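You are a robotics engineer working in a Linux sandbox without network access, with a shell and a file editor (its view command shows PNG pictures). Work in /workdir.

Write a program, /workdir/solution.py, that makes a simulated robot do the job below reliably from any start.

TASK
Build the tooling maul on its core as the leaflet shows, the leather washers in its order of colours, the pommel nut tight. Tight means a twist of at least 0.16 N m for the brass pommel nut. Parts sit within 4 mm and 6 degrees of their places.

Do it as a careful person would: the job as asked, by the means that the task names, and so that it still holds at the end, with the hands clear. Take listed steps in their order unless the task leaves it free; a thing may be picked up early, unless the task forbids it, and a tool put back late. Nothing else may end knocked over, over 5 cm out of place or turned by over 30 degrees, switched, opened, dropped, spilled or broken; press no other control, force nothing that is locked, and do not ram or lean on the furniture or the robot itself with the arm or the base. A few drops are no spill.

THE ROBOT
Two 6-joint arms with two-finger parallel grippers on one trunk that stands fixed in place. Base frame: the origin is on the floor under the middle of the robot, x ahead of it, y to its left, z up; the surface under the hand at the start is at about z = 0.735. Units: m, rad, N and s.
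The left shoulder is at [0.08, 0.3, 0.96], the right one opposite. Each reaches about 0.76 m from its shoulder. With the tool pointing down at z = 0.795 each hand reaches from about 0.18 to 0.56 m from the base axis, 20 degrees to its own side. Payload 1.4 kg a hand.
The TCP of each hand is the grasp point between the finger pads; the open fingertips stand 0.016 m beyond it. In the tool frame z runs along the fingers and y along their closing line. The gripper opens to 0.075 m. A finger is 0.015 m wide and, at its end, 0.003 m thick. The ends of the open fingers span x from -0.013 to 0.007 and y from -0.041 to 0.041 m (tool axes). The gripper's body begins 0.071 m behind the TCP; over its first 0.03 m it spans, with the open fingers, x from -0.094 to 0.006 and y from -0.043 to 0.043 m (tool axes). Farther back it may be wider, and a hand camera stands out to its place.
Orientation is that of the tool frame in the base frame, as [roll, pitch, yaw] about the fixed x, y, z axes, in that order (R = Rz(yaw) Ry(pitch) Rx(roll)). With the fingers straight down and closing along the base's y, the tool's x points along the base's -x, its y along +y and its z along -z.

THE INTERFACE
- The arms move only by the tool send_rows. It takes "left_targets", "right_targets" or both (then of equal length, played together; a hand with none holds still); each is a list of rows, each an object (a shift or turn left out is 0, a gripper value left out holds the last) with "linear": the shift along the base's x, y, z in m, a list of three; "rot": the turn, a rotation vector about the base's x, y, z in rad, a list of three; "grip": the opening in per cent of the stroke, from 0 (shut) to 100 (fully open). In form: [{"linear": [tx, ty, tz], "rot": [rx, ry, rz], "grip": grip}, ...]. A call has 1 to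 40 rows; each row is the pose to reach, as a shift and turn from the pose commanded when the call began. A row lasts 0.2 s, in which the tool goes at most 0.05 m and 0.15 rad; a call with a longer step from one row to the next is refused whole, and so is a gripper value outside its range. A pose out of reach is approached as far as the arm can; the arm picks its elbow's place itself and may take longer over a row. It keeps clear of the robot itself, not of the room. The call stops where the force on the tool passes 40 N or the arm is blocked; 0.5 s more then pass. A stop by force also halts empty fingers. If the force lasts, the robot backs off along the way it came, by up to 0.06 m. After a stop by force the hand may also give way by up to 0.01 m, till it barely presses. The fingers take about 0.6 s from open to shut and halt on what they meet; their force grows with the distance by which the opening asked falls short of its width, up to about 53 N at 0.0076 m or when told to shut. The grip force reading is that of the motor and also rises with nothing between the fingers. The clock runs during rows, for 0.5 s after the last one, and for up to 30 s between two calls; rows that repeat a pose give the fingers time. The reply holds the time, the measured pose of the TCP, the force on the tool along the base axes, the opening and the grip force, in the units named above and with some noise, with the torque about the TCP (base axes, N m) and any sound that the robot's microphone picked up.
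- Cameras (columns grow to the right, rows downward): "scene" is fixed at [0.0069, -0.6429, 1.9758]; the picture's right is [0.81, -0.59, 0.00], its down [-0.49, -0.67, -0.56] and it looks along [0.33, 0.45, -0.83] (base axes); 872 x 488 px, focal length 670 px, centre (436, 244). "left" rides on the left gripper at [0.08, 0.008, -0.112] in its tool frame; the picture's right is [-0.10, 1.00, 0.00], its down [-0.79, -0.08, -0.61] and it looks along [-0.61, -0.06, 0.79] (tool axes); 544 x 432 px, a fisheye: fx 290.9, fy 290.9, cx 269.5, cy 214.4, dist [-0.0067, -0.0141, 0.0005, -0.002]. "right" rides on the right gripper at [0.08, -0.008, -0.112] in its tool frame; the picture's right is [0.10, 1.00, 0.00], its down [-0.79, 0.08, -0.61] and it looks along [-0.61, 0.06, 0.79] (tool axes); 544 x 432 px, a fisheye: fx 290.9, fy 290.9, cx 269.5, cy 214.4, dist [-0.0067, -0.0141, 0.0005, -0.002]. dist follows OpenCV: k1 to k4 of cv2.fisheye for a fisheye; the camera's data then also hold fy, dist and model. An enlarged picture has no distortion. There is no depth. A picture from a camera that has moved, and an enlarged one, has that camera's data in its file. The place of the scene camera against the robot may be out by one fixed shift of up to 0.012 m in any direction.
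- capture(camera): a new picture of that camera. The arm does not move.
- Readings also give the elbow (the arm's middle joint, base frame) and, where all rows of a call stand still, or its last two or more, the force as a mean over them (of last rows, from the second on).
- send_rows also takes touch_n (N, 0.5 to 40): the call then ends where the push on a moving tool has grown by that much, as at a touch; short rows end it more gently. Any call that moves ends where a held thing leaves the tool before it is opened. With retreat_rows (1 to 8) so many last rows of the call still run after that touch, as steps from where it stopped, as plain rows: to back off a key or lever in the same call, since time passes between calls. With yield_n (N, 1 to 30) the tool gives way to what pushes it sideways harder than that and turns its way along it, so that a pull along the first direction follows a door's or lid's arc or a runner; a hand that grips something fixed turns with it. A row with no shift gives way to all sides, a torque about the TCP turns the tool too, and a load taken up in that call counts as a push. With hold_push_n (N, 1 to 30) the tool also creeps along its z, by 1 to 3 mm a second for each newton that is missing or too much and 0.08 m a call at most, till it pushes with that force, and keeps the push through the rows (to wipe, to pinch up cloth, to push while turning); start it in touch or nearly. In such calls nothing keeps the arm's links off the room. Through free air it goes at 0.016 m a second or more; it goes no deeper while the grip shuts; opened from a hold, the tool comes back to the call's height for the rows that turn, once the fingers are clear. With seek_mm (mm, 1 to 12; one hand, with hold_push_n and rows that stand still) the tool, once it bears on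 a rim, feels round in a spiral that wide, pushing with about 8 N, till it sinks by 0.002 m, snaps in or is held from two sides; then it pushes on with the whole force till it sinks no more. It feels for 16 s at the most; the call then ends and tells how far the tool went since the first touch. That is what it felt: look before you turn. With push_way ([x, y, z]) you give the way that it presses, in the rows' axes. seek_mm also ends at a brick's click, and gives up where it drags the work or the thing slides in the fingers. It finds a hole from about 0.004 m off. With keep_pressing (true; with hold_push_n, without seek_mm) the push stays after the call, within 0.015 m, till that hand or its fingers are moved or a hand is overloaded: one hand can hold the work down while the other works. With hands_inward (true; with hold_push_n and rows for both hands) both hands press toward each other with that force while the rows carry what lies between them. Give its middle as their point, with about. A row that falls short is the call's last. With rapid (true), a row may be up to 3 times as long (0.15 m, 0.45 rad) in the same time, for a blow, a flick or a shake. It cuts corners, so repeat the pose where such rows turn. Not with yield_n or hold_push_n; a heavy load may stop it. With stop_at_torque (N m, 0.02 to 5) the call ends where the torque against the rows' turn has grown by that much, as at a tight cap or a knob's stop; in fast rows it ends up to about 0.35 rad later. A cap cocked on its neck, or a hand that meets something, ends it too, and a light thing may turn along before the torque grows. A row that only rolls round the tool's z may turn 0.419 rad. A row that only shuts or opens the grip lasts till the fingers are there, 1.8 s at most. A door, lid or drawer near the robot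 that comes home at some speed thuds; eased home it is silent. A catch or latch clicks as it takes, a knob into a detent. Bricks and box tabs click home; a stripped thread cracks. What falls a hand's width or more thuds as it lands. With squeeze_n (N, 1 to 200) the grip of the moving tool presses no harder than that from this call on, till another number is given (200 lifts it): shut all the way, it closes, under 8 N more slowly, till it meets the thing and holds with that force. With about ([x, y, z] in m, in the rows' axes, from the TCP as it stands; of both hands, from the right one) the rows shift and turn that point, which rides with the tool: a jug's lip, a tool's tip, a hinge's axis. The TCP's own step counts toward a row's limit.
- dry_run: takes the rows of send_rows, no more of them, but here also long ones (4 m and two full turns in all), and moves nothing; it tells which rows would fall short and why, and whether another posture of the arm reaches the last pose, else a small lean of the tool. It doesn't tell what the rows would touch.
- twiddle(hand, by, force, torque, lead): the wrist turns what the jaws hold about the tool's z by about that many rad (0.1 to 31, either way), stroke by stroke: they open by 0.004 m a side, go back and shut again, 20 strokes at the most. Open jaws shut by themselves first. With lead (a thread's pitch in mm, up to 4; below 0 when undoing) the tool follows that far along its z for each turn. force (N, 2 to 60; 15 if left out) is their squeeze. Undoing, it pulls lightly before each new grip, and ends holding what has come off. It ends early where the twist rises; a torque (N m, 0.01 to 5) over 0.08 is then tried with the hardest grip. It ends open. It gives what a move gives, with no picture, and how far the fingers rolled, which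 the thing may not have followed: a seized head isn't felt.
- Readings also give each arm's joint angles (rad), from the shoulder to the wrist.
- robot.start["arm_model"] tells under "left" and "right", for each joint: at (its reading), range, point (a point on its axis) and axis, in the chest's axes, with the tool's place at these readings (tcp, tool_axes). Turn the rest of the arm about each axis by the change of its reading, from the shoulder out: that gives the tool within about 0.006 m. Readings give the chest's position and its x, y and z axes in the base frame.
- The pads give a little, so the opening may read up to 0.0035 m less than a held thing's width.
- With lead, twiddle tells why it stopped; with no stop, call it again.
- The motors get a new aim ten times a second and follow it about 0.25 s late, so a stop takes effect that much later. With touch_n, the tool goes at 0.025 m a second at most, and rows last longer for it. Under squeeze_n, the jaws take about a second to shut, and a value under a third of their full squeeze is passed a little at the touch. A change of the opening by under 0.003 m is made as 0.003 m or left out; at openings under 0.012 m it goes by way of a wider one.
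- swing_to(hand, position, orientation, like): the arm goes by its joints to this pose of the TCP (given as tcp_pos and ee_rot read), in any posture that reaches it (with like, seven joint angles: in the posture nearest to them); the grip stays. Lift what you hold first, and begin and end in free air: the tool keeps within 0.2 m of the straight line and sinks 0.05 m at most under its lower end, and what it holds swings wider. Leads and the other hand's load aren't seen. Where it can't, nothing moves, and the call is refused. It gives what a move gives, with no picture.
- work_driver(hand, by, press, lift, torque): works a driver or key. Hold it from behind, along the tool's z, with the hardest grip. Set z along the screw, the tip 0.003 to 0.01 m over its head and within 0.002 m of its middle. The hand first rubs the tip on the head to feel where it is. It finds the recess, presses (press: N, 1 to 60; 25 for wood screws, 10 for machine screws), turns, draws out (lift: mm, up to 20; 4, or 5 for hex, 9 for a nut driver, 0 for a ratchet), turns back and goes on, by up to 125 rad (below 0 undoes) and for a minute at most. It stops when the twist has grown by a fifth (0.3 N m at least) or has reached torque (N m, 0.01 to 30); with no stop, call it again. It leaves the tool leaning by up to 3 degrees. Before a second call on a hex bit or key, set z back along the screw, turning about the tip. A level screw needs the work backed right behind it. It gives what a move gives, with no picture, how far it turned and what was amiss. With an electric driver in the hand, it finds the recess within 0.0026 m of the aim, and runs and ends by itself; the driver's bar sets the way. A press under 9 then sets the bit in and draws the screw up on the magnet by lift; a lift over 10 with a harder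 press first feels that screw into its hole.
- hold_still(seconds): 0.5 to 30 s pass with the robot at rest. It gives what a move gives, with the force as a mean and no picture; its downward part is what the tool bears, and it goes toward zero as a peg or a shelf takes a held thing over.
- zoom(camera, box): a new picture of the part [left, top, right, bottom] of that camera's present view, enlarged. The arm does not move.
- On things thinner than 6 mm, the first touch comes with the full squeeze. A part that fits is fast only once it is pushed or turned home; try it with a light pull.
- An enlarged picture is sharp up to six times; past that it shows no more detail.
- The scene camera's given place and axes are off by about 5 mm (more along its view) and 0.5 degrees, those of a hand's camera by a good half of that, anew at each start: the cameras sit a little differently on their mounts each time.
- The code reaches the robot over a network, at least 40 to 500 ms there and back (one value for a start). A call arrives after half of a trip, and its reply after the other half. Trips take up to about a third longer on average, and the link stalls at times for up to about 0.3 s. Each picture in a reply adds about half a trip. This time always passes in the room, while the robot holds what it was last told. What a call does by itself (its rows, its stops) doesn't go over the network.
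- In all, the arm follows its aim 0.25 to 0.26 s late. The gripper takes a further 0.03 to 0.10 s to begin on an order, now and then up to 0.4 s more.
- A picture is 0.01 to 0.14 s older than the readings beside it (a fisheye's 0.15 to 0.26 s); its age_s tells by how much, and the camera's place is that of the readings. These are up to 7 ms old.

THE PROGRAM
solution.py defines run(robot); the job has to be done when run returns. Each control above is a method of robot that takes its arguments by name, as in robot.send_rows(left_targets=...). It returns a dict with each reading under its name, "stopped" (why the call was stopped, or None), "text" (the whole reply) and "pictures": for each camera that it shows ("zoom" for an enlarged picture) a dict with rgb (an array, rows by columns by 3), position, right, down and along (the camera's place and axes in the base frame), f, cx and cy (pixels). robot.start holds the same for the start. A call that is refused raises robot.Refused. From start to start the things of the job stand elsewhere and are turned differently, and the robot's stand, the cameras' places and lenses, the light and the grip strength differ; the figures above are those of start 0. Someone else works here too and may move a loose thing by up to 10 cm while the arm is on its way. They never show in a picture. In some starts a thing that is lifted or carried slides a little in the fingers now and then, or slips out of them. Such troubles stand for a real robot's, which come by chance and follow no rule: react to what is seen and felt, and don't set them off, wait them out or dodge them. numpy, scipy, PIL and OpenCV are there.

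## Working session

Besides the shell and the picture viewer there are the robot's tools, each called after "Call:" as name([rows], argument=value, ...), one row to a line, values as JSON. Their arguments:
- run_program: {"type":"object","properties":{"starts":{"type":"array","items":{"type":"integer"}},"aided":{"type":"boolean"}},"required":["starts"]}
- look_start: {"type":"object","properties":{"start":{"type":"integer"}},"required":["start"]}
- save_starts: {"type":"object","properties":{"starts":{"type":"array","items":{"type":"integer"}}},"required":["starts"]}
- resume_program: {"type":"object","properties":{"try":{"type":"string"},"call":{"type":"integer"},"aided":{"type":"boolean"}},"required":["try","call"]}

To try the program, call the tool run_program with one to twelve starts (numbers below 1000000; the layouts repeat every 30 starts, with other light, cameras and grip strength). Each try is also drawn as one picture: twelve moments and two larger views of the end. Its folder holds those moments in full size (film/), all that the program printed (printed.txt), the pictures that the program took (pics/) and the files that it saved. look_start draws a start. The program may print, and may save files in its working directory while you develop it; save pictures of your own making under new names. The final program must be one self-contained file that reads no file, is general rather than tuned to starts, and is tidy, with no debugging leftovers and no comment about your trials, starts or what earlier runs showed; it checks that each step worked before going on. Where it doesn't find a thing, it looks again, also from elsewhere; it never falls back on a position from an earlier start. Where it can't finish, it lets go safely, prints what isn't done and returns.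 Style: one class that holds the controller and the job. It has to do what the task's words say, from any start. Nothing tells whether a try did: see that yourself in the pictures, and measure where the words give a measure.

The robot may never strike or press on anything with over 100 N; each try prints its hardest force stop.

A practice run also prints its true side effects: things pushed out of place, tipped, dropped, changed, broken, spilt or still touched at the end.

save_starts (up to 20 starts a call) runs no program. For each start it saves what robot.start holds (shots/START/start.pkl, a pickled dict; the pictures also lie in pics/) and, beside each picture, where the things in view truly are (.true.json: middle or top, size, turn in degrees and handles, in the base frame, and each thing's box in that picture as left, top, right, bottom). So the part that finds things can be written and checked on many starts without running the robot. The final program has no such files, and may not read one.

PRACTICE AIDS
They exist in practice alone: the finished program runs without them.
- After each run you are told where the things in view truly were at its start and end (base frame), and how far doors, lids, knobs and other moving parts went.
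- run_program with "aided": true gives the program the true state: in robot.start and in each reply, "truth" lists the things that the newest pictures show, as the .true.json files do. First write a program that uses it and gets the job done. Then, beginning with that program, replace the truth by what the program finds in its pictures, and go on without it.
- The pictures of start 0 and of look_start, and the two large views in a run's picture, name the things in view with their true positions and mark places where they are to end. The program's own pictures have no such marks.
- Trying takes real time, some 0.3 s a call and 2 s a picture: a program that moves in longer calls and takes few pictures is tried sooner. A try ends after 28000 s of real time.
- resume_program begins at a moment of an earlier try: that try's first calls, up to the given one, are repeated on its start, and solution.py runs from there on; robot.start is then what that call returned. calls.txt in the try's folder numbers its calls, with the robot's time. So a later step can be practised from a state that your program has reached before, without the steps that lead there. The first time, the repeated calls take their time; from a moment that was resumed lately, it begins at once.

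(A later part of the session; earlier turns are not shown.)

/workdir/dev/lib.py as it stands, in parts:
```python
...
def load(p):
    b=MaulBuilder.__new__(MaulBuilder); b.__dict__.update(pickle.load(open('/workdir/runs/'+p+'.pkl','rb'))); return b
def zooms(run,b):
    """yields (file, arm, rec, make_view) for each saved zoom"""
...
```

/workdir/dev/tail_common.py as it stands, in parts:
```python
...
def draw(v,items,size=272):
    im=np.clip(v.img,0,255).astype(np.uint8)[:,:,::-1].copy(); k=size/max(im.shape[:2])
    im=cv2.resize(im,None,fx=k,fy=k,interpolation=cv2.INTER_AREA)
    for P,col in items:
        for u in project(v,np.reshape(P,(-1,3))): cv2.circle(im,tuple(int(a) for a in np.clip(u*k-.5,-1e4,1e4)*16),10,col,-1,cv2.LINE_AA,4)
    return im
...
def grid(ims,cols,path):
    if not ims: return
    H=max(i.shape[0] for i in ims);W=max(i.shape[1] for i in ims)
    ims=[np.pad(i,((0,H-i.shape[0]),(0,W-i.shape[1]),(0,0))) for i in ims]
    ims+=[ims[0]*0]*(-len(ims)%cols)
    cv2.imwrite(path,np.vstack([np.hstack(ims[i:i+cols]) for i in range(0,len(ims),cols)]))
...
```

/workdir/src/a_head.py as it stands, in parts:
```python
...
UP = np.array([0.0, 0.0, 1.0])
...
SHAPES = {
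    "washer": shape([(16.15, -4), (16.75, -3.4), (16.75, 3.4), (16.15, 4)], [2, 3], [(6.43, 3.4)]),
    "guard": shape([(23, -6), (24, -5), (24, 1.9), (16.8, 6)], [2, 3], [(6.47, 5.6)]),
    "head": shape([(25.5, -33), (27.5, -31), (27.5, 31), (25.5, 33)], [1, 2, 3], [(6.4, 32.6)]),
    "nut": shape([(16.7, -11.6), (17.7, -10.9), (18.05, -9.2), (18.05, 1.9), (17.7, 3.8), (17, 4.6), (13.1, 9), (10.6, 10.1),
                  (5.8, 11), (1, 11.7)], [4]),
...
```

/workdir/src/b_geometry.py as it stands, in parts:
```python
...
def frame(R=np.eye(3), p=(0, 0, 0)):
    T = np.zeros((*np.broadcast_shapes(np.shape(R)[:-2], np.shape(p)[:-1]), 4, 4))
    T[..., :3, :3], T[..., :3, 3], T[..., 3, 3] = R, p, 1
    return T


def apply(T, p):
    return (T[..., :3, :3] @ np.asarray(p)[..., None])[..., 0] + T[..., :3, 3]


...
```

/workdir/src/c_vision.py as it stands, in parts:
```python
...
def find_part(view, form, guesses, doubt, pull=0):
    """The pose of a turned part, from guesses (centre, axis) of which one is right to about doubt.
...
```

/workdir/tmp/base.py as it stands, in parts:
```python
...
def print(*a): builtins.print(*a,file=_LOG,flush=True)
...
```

```bash
cd /workdir && awk '/^BUILT 18 /{f=1} f' runs/037_start50/log.txt | cut -c1-150 | sed -n '12,44p'; echo; awk '/^BUILT 1 /{f=1} /^BUILT 18/{f=0} f' runs/037_start48/log.txt | grep -E "^(BUILT|PICK|NEW)" | cut -c1-100 | awk '/^BUILT/{printf "%s@%s ",$2,$4}'; grep -c "^part" runs/037_start*/log.txt | cut -d_ -f2 | tr '\n' ' '
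```

```text
again 199 nut [0.645  0.0253 0.7558] d [-0.6 -2.5 -3.5] 0.7 tilt 1.0 0.63
hold error [ 1.9231  0.3161 15.2569] [-0.9316 -0.2767  0.0022]
  send 834 r [0.6423 0.0249 0.7737] err [ 2.1  0.9 10.4] [ 0.  -1.  -0.3] F [-3.9 -0.7 11.7] M [-0.12, 0.05, -0.09] w 0.0342 t 1293.0 
  send 835 r [0.6379 0.0234 0.8069] err [-5.2 -1.1 -4.9] [-0.6  1.2  0.2] F [-6.4 -3.6 -0.6] M [0.01, 0.03, -0.02] w 0.0342 t 1296.4 
  send 836 r [0.6427 0.0236 0.8138] err [-4.4 -2.2 -4.1] [-0.6  1.3  0.1] F [ 1.   1.8 -1.4] M [-0.04, 0.01, -0.01] w 0.0342 t 1299.2 
again 200 nut [0.6468 0.0252 0.7979] d [-0.7 -1.1  5.2] 0.8 tilt 1.0 0.53
hold error [2.8084 0.7702 9.9471] [-0.6287 -1.0217  0.0056]
  send 838 r [0.496  0.1011 1.0386] err [-5.  -4.3 -3.6] [-1.1  1.2 -0. ] F [-5.4 -5.2 -5.3] M [-0.04, 0.05, 0.0] w 0.0342 t 1308.5 
again 201 nut [0.5002 0.1035 1.0228] d [0.5 0.2 0.1] 0.3 tilt 0.3 0.58
again 202 black [0.5035 0.1086 0.9754] d [1.5 0.  2.8] 1.4 tilt 1.4 0.68
gauge [ 1.5309 -0.4647  2.7985] 0.8085 2.7
  send 841 r [0.4994 0.1041 1.0331] err [-4.1 -2.6 -3.1] [-0.9  1.1 -0.1] F [0.7 1.2 0.8] M [-0.07, 0.01, 0.01] w 0.0342 t 1312.1 
  send 842 r [0.4988 0.1064 1.0309] err [-4.1 -1.8 -4.4] [-1.   1.3  0.1] F [2.7 2.7 0.2] M [-0.03, 0.05, 0.01] w 0.0342 t 1314.7 
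again 203 nut [0.5031 0.1084 1.0149] d [ 0.1 -0.4 -0.1] 0.2 tilt 0.6 0.69
core 204 1.03 0.44
line up [ 0.88   -0.6843 -0.5257] [2.1492 2.255  4.3791] [4.1132 2.4631 3.2971]
  send 844 r [0.4981 0.1075 1.0298] err [-3.9 -1.8 -5.6] [-1.2  1.3  0.2] F [4.1 3.1 1.2] M [-0.05, 0.04, 0.05] w 0.0342 t 1317.9 
  send 845 r [0.4985 0.1064 1.0302] err [-3.3 -2.2 -7.4] [-1.2  1.3  0. ] F [5.3 3.3 0.1] M [-0.03, 0.05, 0.04] w 0.0342 t 1320.5 
  send 846 r [0.4977 0.1064 1.0309] err [-3.6 -2.6 -8.5] [-1.5  1.3  0.1] F [6.3 5.5 0.9] M [-0.05, 0.08, 0.02] w 0.0342 t 1323.1 
again 205 nut [0.5017 0.1085 1.015 ] d [-0.3 -0.   0.1] 0.1 tilt 0.3 0.7
core 206 -0.04 0.46
line up [-0.5388 -0.5575 -0.4808] [2.1773 2.2285 4.3791] [3.3366 2.1752 7.2329]
  send 848 r [0.4984 0.1064 1.018 ] err [0.5 0.9 0.8] [ 0.3 -0.3  0.1] F [-2.1 -1.5 -2.1] M [0.03, 0.0, 0.02] w 0.0342 t 1327.4 
again 207 nut [0.5021 0.1082 1.0017] d [-0.2 -0.2 -0.4] 1.0 tilt 0.9 0.57
depth 3.5132 True -0.5486
  send 850 r [0.503  0.1094 1.0247] err [0. 0. 0.] [0. 0. 0.] F [-1.7 -0.5 -0.8] M [0.01, 0.01, 0.01] w 0.0 t 1330.4 stopped in row 6 (right hand): th
TROUBLE the right arm was stopped: stopped in row 6 (right hand): the held thing left the tool; the commanded pose is now the measured one
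  send 851 l [0.3335 0.3548 0.9276] err [-1.2 -0.4 -1.3] [ 0.1  0.  -0.2] F [ 2.9 -0.9  0.5] M [0.0, -0.01, 0.03] w 0.0475 t 1332.0 
  send 852 r [0.5031 0.1094 1.0247] err [ 0. -0. -0.] [-0.  0. -0.] F [-0.7 -1.2  0.5] M [0.04, -0.06, -0.04] w 0.0 t 1333.6 
again 208 nut [0.5034 0.1052 1.0012] d [ 1.2 -3.8  0.9] 1.6 tilt 1.6 0.55
SCREW left [ 41.2682 -88.7318] 50.0
  send 854 r [ 0.3349 -0.3573  0.9284] err [ 0.3 -1.7 -1.6] [0.2 0.5 0.3] F [2.7 0.2 1.5] M [0.03, 0.04, 0.02] w 0.0 t 1342.1 
  send 855 l [0.3343 0.3544 0.9283] err [-0.4 -0.8 -0.6] [ 0.1 -0.1 -0.4] F [-1.2  0.5 -0.7] M [0.03, 0.01, 0.0] w 0.0505 t 1343.7 

1@440 2@470 3@495 4@520 5@546 6@570 7@595 8@619 9@650 10@678 11@704 12@731 13@764 14@788 15@826 16@871 17@900 start46/log.txt:19 start47/log.txt:19 start48/log.txt:18 start49/log.txt:19 start50/log.txt:19 start51/log.txt:19 start52/log.txt:19 start54/log.txt:19 
```

```bash
cd /workdir && awk '/^BUILT 18 /{f=1} f' runs/037_start50/log.txt | cut -c1-150 | sed -n '2,12p'; python3 -c "
import cv2; im=cv2.imread('runs/037_start50/ids3.jpg'); cv2.imwrite('tmp/v.png',im[192:192*3])"; grep -h "hold error" runs/03[67]*/log.txt | python3 -c "
import sys,re,numpy as np
a=np.array([[float(x) for x in re.findall(r'-?[\d.]+(?:e-?\d+)?',l)] for l in sys.stdin])
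for r in a:
    if np.abs(r[:3]).max()>3.5 or np.abs(r[3:5]).max()>5: print(r.round(1))
print(len(a),a.mean(0).round(2),a.std(0).round(2))"
```

```text
  send 819 l [0.335  0.3551 0.9292] err [ 0.4 -0.6 -0.7] [ 0.4 -0.2 -0.4] F [0.9 0.1 1.3] M [0.0, -0.02, 0.01] w 0.0475 t 1271.0 
PICK nut [0.6412 0.0245 0.7573] right [ 0. 50.  0.] 0.9903 
  send 820 r [ 0.3347 -0.3555  0.9303] err [ 0. -0. -0.] [-0.  0. -0.] F [ 0.2 -0.4  0.3] M [-0.04, -0.01, -0.02] w 0.0498 t 1272.4 
  send 821 r [0.6266 0.0162 0.8308] err [-0.   0.7  2.5] [0.1 0.2 0. ] F [-6.4 -3.1  0.2] M [0.01, -0.03, -0.03] w 0.0498 t 1277.8 
fit 197 nut OK [0.6458 0.0274 0.7602] 0.60 z4.9 t0.9 [0.22 0.54] True
  send 828 r [0.6402 0.0241 0.8337] err [0.3 0.9 2.5] [ 0.3 -0.3 -0.1] F [-7.5 -4.1 -0.7] M [0.04, -0.01, 0.0] w 0.0498 t 1282.5 
  send 829 r [0.6388 0.024  0.7803] err [-0.8  0.3  2.2] [-0.1  0.1 -0. ] F [0.9 1.8 3.9] M [-0.09, -0.05, -0.09] w 0.0498 t 1285.7 
  send 830 r [0.6394 0.024  0.781 ] err [-0.9  0.6  4.8] [-0.1  0.  -0.1] F [-2.7 -0.7  4.5] M [-0.1, 0.0, -0.11] w 0.0498 t 1288.4 
again 198 nut [0.6456 0.0278 0.7593] d [-0.2  0.4 -0.9] 0.3 tilt 0.8 0.59
  send 832 r [0.6405 0.0228 0.7771] err [ 0.3 -1.2 13.8] [-0.8 -0.  -0.7] F [-20.2  -8.8  20.6] M [-0.33, -0.44, -0.46] w 0.0498 t 1290.9 
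again 199 nut [0.645  0.0253 0.7558] d [-0.6 -2.5 -3.5] 0.7 tilt 1.0 0.63
[ 4.9  0.2 -0.8 -0.7 -1.3  0. ]
[ 0.5  1.1  4.3  0.8 -0.  -0. ]
[ 5.8 -0.4  0.4 -3.8  1.7 -0.1]
[-4.  -0.9  1.1  0.3  0.3  0. ]
[-7.9  0.1 -0.1  0.1  0.1  0. ]
[-6.   0.6  1.5 -1.8  1.7 -0. ]
[-3.4 -0.6  0.7  4.9  5.1  0.2]
[-3.8 -0.   0.5 -0.1  0.2 -0. ]
[ 1.2 -0.3  3.7 -0.1 -0.1  0. ]
[ 4.2 -1.   4.2  0.3 -0.8 -0. ]
[ 3.9 -0.6  1.6  6.7  0.2  0. ]
[4.4 0.1 0.5 1.5 0.  0. ]
[ 3.8  1.1  1.3  0.  -0.2 -0. ]
[ 2.4 -0.7 -0.5  7.4 -1.6 -0.1]
[ 1.9  0.3 15.3 -0.9 -0.3  0. ]
[ 2.8  0.8  9.9 -0.6 -1.   0. ]
[-0.9 -0.2  3.8 -0.2 -0.1  0. ]
580 [ 0.05  0.05  0.29  0.02  0.13 -0.  ] [1.16 0.58 1.22 0.66 0.41 0.01]
```

View /workdir/tmp/v.png

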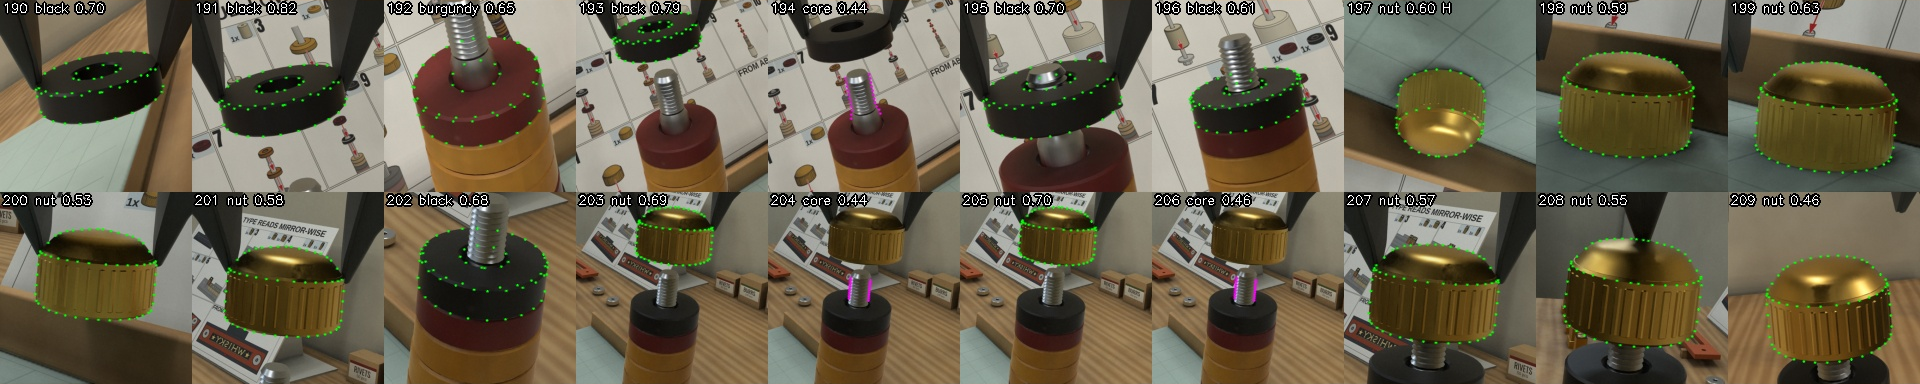

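```bash
cd /workdir && cat > tmp/b.py <<'E'
exec(open('/workdir/dev/lib.py').read())
b=load('037_start50/state18'); print(b.mat.half,b.mat.frame[:3,3],np.degrees(np.arctan2(b.mat.frame[1,0],b.mat.frame[0,0])))
ims=[]
for f,arm,r,make in zooms('037_start50',b):
    if r['call'] in (821,830,832) and arm.name=='right':
        v=make(); nut=find_part(v,SHAPES['nut'],[(np.array([.645,.026,.758]),UP)],.006)
        if nut.score<.5: continue
        off=nut.centre-b.parts[0].centre; off[2]=nut.centre[2]-.0116-b.mat_z; print(r['call'],off)
        ys=np.linspace(-.2,0,120)
        L=lambda dx,dz: apply(b.mat.frame,np.c_[ys*0+b.mat.half[0]+dx,ys,ys*0+dz])+off
        ims.append(draw(v,[(L(0,0),(0,255,0)),(L(0,.027),(0,0,255)),(L(-.01,0),(255,0,0))],544)[::-1,::-1])
grid(ims,3,'tmp/v.png')
E
python3 tmp/b.py
```

```text
[0.1715 0.3695] [0.4985 0.1082 0.7438] 0.0
821 [0.0046 0.0028 0.0049]
821 [0.0049 0.0029 0.0047]
821 [0.0049 0.0029 0.0047]
821 [0.0047 0.0031 0.0048]
821 [0.0045 0.0029 0.0051]
830 [0.0045 0.0033 0.004 ]
832 [0.0038 0.0008 0.0004]
```

View /workdir/tmp/v.png

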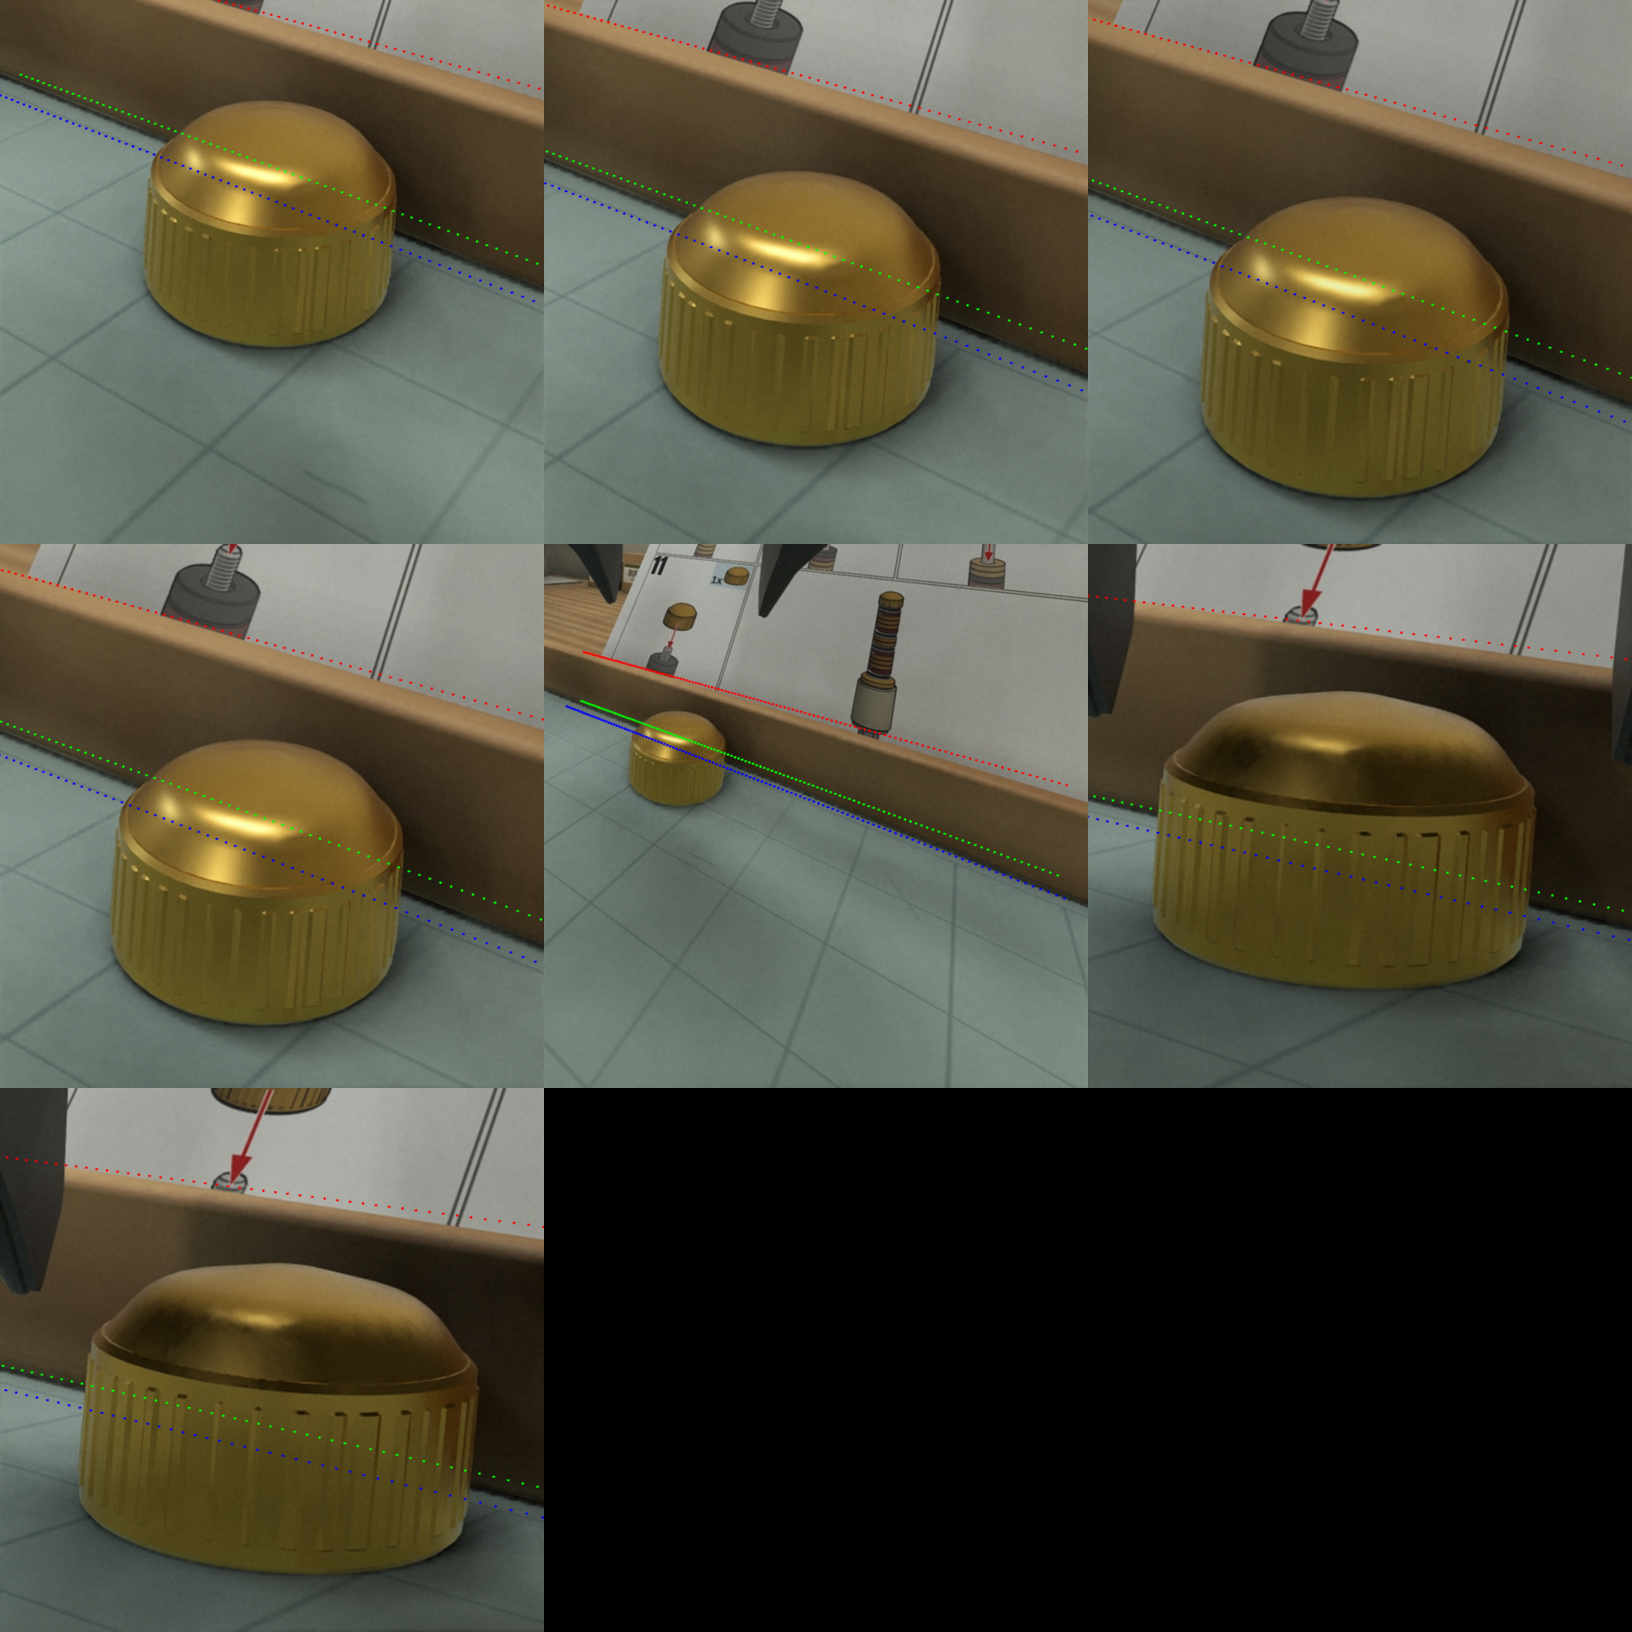

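```bash
cd /workdir; ls; wc -l src/*; cat build.sh; cat tmp/ed.py; cat res.sh
```

```text
__pycache__
build.sh
dev
pics
res.sh
runs
shots
solution.py
src
start0
tmp
   87 src/a_head.py
  254 src/b_geometry.py
  219 src/c_vision.py
  195 src/d_arms.py
  206 src/e_find.py
  207 src/f_pick.py
  180 src/g_core.py
   58 src/h_main.py
 1406 total
#!/bin/bash
cd /workdir; cat src/*.py > solution.py
if [ -n "$1" ]; then cat dev/tail_common.py dev/$1.py >> solution.py; fi
python3 -m py_compile solution.py
def sub(path,a,b):
    s=open('/workdir/src/'+path).read(); assert s.count(a)==1,(path,a,s.count(a)); open('/workdir/src/'+path,'w').write(s.replace(a,b))
def cut(path,a,b,new):
    s=open('/workdir/src/'+path).read(); i=s.index(a); j=s.index(b,i) if b else len(s); open('/workdir/src/'+path,'w').write(s[:i]+new+s[j:])
A,B,C,D,E,F,G,H='a_head.py b_geometry.py c_vision.py d_arms.py e_find.py f_pick.py g_core.py h_main.py'.split()
#!/bin/bash
# res.sh run N [upto] -> builds a resume program; prints the call
cd /workdir; ./build.sh t_res; echo "STATE='/workdir/runs/$1/state$2.pkl'; UPTO=${3:-0}" >> solution.py
grep -E "^(BUILT $2 |SAVED)" runs/$1/log.txt
```

```bash
cd /workdir; cat src/a_head.py src/b_geometry.py
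```

```text
"""Builds the tooling maul on its core: head, guard, leather washers and the pommel nut.

Poses are 4 x 4 frames in the base frame. The arms' readings are off by unknown joint offsets,
which the program works out from the parts that lie flat on the mat; all else uses the poses
so corrected. Parts are found by laying their outlines on the edges in enlarged pictures.
"""
from itertools import product
from types import SimpleNamespace as Rec

import cv2
import numpy as np
from scipy.optimize import least_squares
from scipy.sparse.csgraph import dijkstra
from scipy.spatial.transform import Rotation

UP = np.array([0.0, 0.0, 1.0])
TABLE_Z = 0.735
MAT_Z = TABLE_Z + 0.009
JOINTS = [0, 1, 3, 4, 5, 6]
STROKE = 0.075
HOVER = 0.065
HAND_LENGTH = 0.19
BENT = 0.88  # with the elbow straighter than this, an arm lags and misreads forces

HALF_HANDLE = ["black", "burgundy", "tan", "tan", "tan", "burgundy", "black", "tan"]
LEAFLET = ["head", "guard", *HALF_HANDLE, *HALF_HANDLE[::-1], "nut"]
LEATHERS = ("black", "burgundy", "tan")
FLAT = ("washer", "guard")

# log R/G and log G/B of each part's top where its colour is deepest; a sheen pales it
COLOURS = {"black": (0.17, 0.17), "burgundy": (0.95, 0.2), "tan": (0.5, 1.15),
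           "guard": (0.37, 1.1), "nut": (0.37, 1.1), "head": (0.14, 0.22), "stand": (0.14, 0.17)}


def shape(profile, creases=(), rings=()):
    """A turned part, from (radius, height over its middle) pairs in mm.

    Creases are those corners of the profile that show as edges, rings the edges on its top."""
    profile = np.array(profile) * 1e-3
    return Rec(profile=profile, creases=creases, rings=np.reshape(rings, (-1, 2)) * 1e-3,
               radius=profile[:, 0].max(), foot=-profile[0, 1], top=profile[-1, 1], reach=np.hypot(*profile.T).max())


SHAPES = {
    "washer": shape([(16.15, -4), (16.75, -3.4), (16.75, 3.4), (16.15, 4)], [2, 3], [(6.43, 3.4)]),
    "guard": shape([(23, -6), (24, -5), (24, 1.9), (16.8, 6)], [2, 3], [(6.47, 5.6)]),
    "head": shape([(25.5, -33), (27.5, -31), (27.5, 31), (25.5, 33)], [1, 2, 3], [(6.4, 32.6)]),
    "nut": shape([(16.7, -11.6), (17.7, -10.9), (18.05, -9.2), (18.05, 1.9), (17.7, 3.8), (17, 4.6), (13.1, 9), (10.6, 10.1),
                  (5.8, 11), (1, 11.7)], [4]),
    "stand": shape([(51.5, -9.7), (51.5, 8.7), (50.5, 9.7)], rings=[(25, 14.4)]),
}
FLANGE_TOP = 0.0241
CORE_TOP = 0.2455
PITCH = 0.0015
NUT_MOUTH = 0.005  # how far the nut goes over the tip before its thread takes
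CORE_RADII = np.array([(-19, 6), (-16, 4.8), (-2, 4.8), (0, 3.8)]).T * 1e-3  # by height from the tip
SAG = 0.0027  # how much farther out and higher the core seems to an arm that reaches for it

# The outer edge of a finger as its hand's camera sees it: x, distance from the pad, z.
FINGER_EDGE = np.array([(6, 0.3, 16.5), (6, 2.2, 16.4), (6, 3.2, 14.8), (6, 7.5, -10.5), (6, 16.3, -32.4)]) * 1e-3

FINGERTIP = np.array([0.005, 0, 0.0155])

# Balls that fill a finger (x, distance from the pad, z, radius) and the rest of a hand (x, y, z, radius).
FINGER_BALLS = np.array([(3.5, 1.5, 14, 2.2), (-1.5, 1.5, 14, 2.2), (-1, 2, 4, 6.5), (-3, 4, -12, 10), (-16, 2, -8, 8),
                         (-7, 8, -30, 14), (-32, 4, -26, 11), (-10, 12, -54, 17), (-48, 7, -48, 17),
                         (-72, 8, -57, 14), (-90, 8, -60, 12)]) * 1e-3
HAND_BALLS = np.array([*((x, y, -86, 20) for x in (-76, -44, -12) for y in (-25, 0, 25)), (-44, 0, -125, 36),
                       (-44, 0, -170, 36), (5, 0, -118, 9), (30, 0, -118, 9), (55, 0, -118, 9), (87, 0, -119, 19)]) * 1e-3

# Per kind of part: the point of the pads (x, z) that goes on its axis, and that point's height over its foot;
# the tool's best tilt, the squeeze (N), the opening for taking it, and how far back the hand stands to see it whole.
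GRIPS = {"washer": Rec(pad=(0.0035, 0.014), height=0.0057, tilt=0.78, squeeze=20, opening=0.0475, back=0),
         "guard": Rec(pad=(0.0035, 0.014), height=0.0057, tilt=0.78, squeeze=35, opening=0.062, back=0),
         "nut": Rec(pad=(0.002, 0.011), height=0.009, tilt=0.85, squeeze=40, opening=0.05, back=0.01),
         "head": Rec(pad=(-0.002, 0.005), height=0.05, tilt=1.1, squeeze=45, opening=0.075, back=0.05)}
TURNING_GRIP = Rec(pad=(0, 0.008), height=0.0095, squeeze=20, opening=0.05)
TWIST = 0.28  # N m; well over the 0.16 that is asked, as the reading holds the joints' friction too

# What to look for in a wide picture: the shapes, the height and radii of their rims, and how many at most.
CLUES = [(("guard",), 0.009, (0.0065, 0.017, 0.024), 1), (("guard", "washer", "nut"), 0.007, (0.0065, 0.017), 14),
         (("guard", "washer", "nut"), 0.012, (0.018,), 2), (("head",), 0.066, (0.0065, 0.026), 2), (("stand",), 0.022, (0.025, 0.05), 1)]

# Poses of the left hand for looking over the mat (x, y, z, yaw, tilt); the right hand mirrors them.
LOOKOUTS = [(0.33, 0.3, 0.93, 0.0, 0.2), (0.33, 0.25, 0.93, -1.0, 0.2), (0.33, 0.3, 0.87, -0.4, 0.55),
            (0.5, 0.3, 0.9, -0.5, 0.25), (0.38, 0.14, 0.98, -0.6, 0.3), (0.45, 0.36, 0.88, 0.4, 0.3), (0.28, 0.24, 0.9, -0.5, -0.1)]


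def unit(v):
    return v / np.linalg.norm(v, axis=-1, keepdims=True)


def length(v):
    return np.linalg.norm(v, axis=-1)


def angle(a, b):
    return np.arccos(np.clip((unit(a) * unit(b)).sum(-1), -1, 1))


def turn(vector):
    return Rotation.from_rotvec(np.reshape(vector, (-1, 3))).as_matrix().reshape(*np.shape(vector), 3)


def rotvec(R):
    return Rotation.from_matrix(R).as_rotvec()


def frame(R=np.eye(3), p=(0, 0, 0)):
    T = np.zeros((*np.broadcast_shapes(np.shape(R)[:-2], np.shape(p)[:-1]), 4, 4))
    T[..., :3, :3], T[..., :3, 3], T[..., 3, 3] = R, p, 1
    return T


def apply(T, p):
    return (T[..., :3, :3] @ np.asarray(p)[..., None])[..., 0] + T[..., :3, 3]


def inverse(T):
    return np.linalg.inv(T)


def shifted(T, by):
    return frame(p=by) @ T


def above(tool, height):
    """The tool raised by this much, square to the fingers' closing line."""
    across = tool[..., :3, 1]
    return shifted(tool, height * unit(UP - across * across[..., 2:]))


def moved(T, shift, spin):
    return frame(turn(spin) @ T[:3, :3], T[:3, 3] + shift)


def difference(A, B):
    """The shift and the turn that take frame B to frame A."""
    return A[..., :3, 3] - B[..., :3, 3], rotvec(A[..., :3, :3] @ B[..., :3, :3].swapaxes(-1, -2))


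def between(A, B, step):
    """Frames from A (left out) to B, at most step metres and 3.3 step radians apart."""
    shift, spin = difference(B, A)
    n = int(max(length(shift), length(spin) / 3.3) / step) + 1
    share = np.arange(1, n + 1)[:, None] / n
    return moved(A, share * shift, share * spin)


def seat(centre, axis, yaw):
    """The frame of a turned part, z along its axis and x roughly along the heading yaw."""
    lean = np.cross(UP, axis)
    lean = lean / (length(lean) + 1e-12) * angle(UP, axis)
    return frame(turn(lean) @ turn(np.multiply.outer(yaw, UP)), centre)


def pointing(tilt):
    """The tool's axes with the fingers down, leant forward along x by tilt."""
    return turn(np.multiply.outer(np.pi - tilt, [0, 1, 0]))


def circle(centre, axis, radius, n):
    t = np.linspace(0, 2 * np.pi, n, endpoint=False)
    return apply(seat(centre, axis, t), [radius, 0, 0])


def leanings(most):
    """Directions about 0.3 rad apart, up to this far from the vertical."""
    rings = [circle(np.cos(t) * UP, UP, np.sin(t), int(20 * np.sin(t)) + 1) for t in np.arange(0, most + 0.01, 0.26)]
    return np.vstack(rings)


def chain(arm, q):
    """For rows of joint angles: the tool's frames, and the joints' points and axes."""
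    T, points, axes = frame(p=np.zeros((len(q), 3))), [], []
    for point, axis, by in zip(arm.points, arm.axes, (q - arm.at).T):
        points.append(apply(T, point))
        axes.append(T[:, :3, :3] @ axis)
        R = turn(np.outer(by, axis))
        T = T @ frame(R, point - R @ point)
    return T @ arm.tool, np.stack(points, 1), np.stack(axes, 1)


def posture(arm, poses):
    """The joint readings at these true poses, and whether each pose is within reach."""
    low, high = (arm.limits + [0.04, -0.04]).T
    poses = shifted(poses, -base_shift(arm, arm.offsets))
    q = np.tile(arm.at, (len(poses), 1))
    q[:, 0] = -bearing(arm, poses[:, :3, 3])
    for _ in range(40):
        T, points, axes = chain(arm, q + arm.offsets[:6])
        shift, spin = difference(poses, T)
        error = np.c_[shift, 0.2 * spin]
        if length(error).max() < 1e-5:
            break
        J = np.concatenate([np.cross(axes, T[:, None, :3, 3] - points), 0.2 * axes], axis=2)
        step = np.linalg.solve(J @ J.swapaxes(1, 2) + 1e-4 * np.eye(6), J @ error[..., None])[..., 0]
        q = np.clip(q + step / np.maximum(np.abs(step).max(1, keepdims=True) / 0.4, 1), low, high)
    return q, length(error) < 3e-4


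def bearing(arm, p):
    out = p - arm.points[0]
    return np.arctan2(out[..., 1], out[..., 0])


def base_shift(arm, offsets):
    """An arm's offsets are those of its six joints, and that of the tool's place in the starting posture."""
    return offsets[6:] + arm.tool[:3, 3] - chain(arm, arm.at[None] + offsets[:6])[0][0, :3, 3]


def correction(arm, q, offsets):
    """What takes a frame as it is read at these joint angles to where it truly is."""
    rows = np.atleast_2d(q)
    true = shifted(chain(arm, rows + offsets[:6])[0], base_shift(arm, offsets))
    return (true @ inverse(chain(arm, rows)[0])).reshape(*np.shape(q)[:-1], 4, 4)


def tool_poses(arm, q):
    """Where the tool truly is at rows of joint readings."""
    return shifted(chain(arm, q + arm.offsets[:6])[0], base_shift(arm, arm.offsets))


def arm_balls(arm, q, opening, but):
    """For rows of joint readings, the centres of balls that fill the arm and what it holds; and their radii."""
    finger = FINGER_BALLS + [0, opening / 2, 0, 0]
    balls = [finger, finger * [1, -1, 1, 1], HAND_BALLS]
    if arm.load and arm.load is not but:
        balls.append([*inverse(arm.load.hold)[:3, 3], arm.load.form.reach])
    balls = np.vstack(balls)
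    tools, joints, axes = chain(arm, q + arm.offsets[:6])
    forearm = np.linspace(joints[:, 2], joints[:, 3], 8, axis=1)
    motor = joints[:, 4:5] + 0.03 * axes[:, 4:5]
    centres = np.concatenate([apply(tools[:, None], balls[:, :3]), forearm, motor], axis=1)
    return centres + base_shift(arm, arm.offsets), np.r_[balls[:, 3], [0.042] * 9]


def joint_line(a, b):
    return np.linspace(a, b, int(np.abs(b - a).max() / 0.03) + 2)


def shortest_way(stops, free):
    """The shortest row of stops from the first to the second, with each leg free, or None."""
    legs = length(stops[:, None] - stops) + 0.1
    tested = np.zeros(legs.shape, bool)
    while True:
        costs, before = dijkstra(legs, indices=1, return_predecessors=True)
        if np.isinf(costs[0]):
            return None
        way = [0]
        while way[-1] != 1:
            way.append(before[way[-1]])
        for i, j in zip(way, way[1:]):
            if not tested[i, j] and not free(stops[i], stops[j]):
                legs[i, j] = legs[j, i] = np.inf
                break
            tested[i, j] = True
        else:
            return stops[way]


def planned_hold(form, grip, tilts):
    """The tool's frames in the frame of a part that it holds at these tilts."""
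    R = pointing(tilts)
    return frame(R, UP * (grip.height - form.foot) - R @ [grip.pad[0], 0, grip.pad[1]])


def heading(tool):
    """The yaw in which the tool faces, square to the fingers' closing line."""
    return np.arctan2(-tool[..., 0, 1], tool[..., 1, 1])


def backed(tool, by):
    """The tool drawn back level by this much."""
    yaw = heading(tool)
    return shifted(tool, -by * np.stack([np.cos(yaw), np.sin(yaw), 0 * yaw], -1))


def grasp_pose(plan):
    return seat(plan.part.centre, plan.part.axis, plan.yaw) @ plan.hold


def hover_pose(plan):
    """Where the hand stands to see a part before it goes down to it."""
    return backed(above(grasp_pose(plan), HOVER), GRIPS[plan.part.kind].back)


def pressing(tool, by):
    """An aim that makes the soft wrist bear down on what holds the tool in this pose, without pushing it away."""
    return tool @ frame(turn([0, by / HAND_LENGTH, 0]), [by, 0, 0])


def arc(hold, centres, yaws):
    """The tool's poses that take an upright part from one centre and yaw to another."""
    n = int(abs(yaws[1] - yaws[0]) / 0.12) + 2
    return seat(np.linspace(*centres, n), UP, np.linspace(*yaws, n))[1:] @ hold


def sweep(arm, centre, hold):
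    """The first and last yaw between which the arm can turn an upright part clockwise."""
    yaws = bearing(arm, centre) + np.radians(np.arange(-70, 71, 5))
    reachable = np.r_[False, posture(arm, seat(centre, UP, yaws) @ hold)[1], False]
    middle = len(reachable) // 2
    ahead, behind = (max(np.argmin(side) - 2, 0) for side in (reachable[middle:], reachable[middle::-1]))
    return yaws[middle - 1 + ahead], yaws[middle - 1 - behind]


def finger_holds(part):
    """The shut hand's frames in the frame of a part that it drags by its hole, or else pushes by its side.

    A hand that is rolled has its camera off the table, so it can lie flatter and reach farther."""
    R = pointing(np.radians([25, 35, 45, 55, 62]))
    if part.kind in FLAT:
        R = np.vstack([R @ turn(roll * UP) for roll in (0, -1, 1)])
        return frame(R, (part.form.top - 0.003) * UP - R @ FINGERTIP)
    tips = circle((0.007 - part.form.foot) * UP, UP, part.form.radius + 0.012, 8)[2:7]
    return np.vstack([frame(R[2:3], tip - R[2:3] @ FINGERTIP) for tip in tips])


def stretch(arm, poses):
    """For each pose, how much straighter the elbow is than the arm works well with."""
    q, reachable = posture(arm, poses)
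    return np.where(reachable, np.maximum(BENT - q[:, 2], 0), np.inf)


def hold_of(part, tool):
    """The tool's frame in that frame of a part whose y lies along the fingers' closing line."""
    hold = inverse(seat(part.centre, part.axis, 0.0)) @ tool
    return frame(turn(UP * -heading(hold))) @ hold


def swung(part, tool):
    """The centres and axes that a held part may have after swinging round the fingers' closing line."""
    return [(part.centre, turn(by * tool[:3, 1]) @ part.axis) for by in (-0.15, 0.15, -0.3, 0.3, -0.5, 0.5)]


def distance_outside(*overs):
    """The distance from a box or post, given by how far a point lies beyond each of its faces."""
    overs = np.stack(np.broadcast_arrays(*overs), -1)
    return length(np.maximum(overs, 0)) + np.minimum(overs.max(-1), 0)
```

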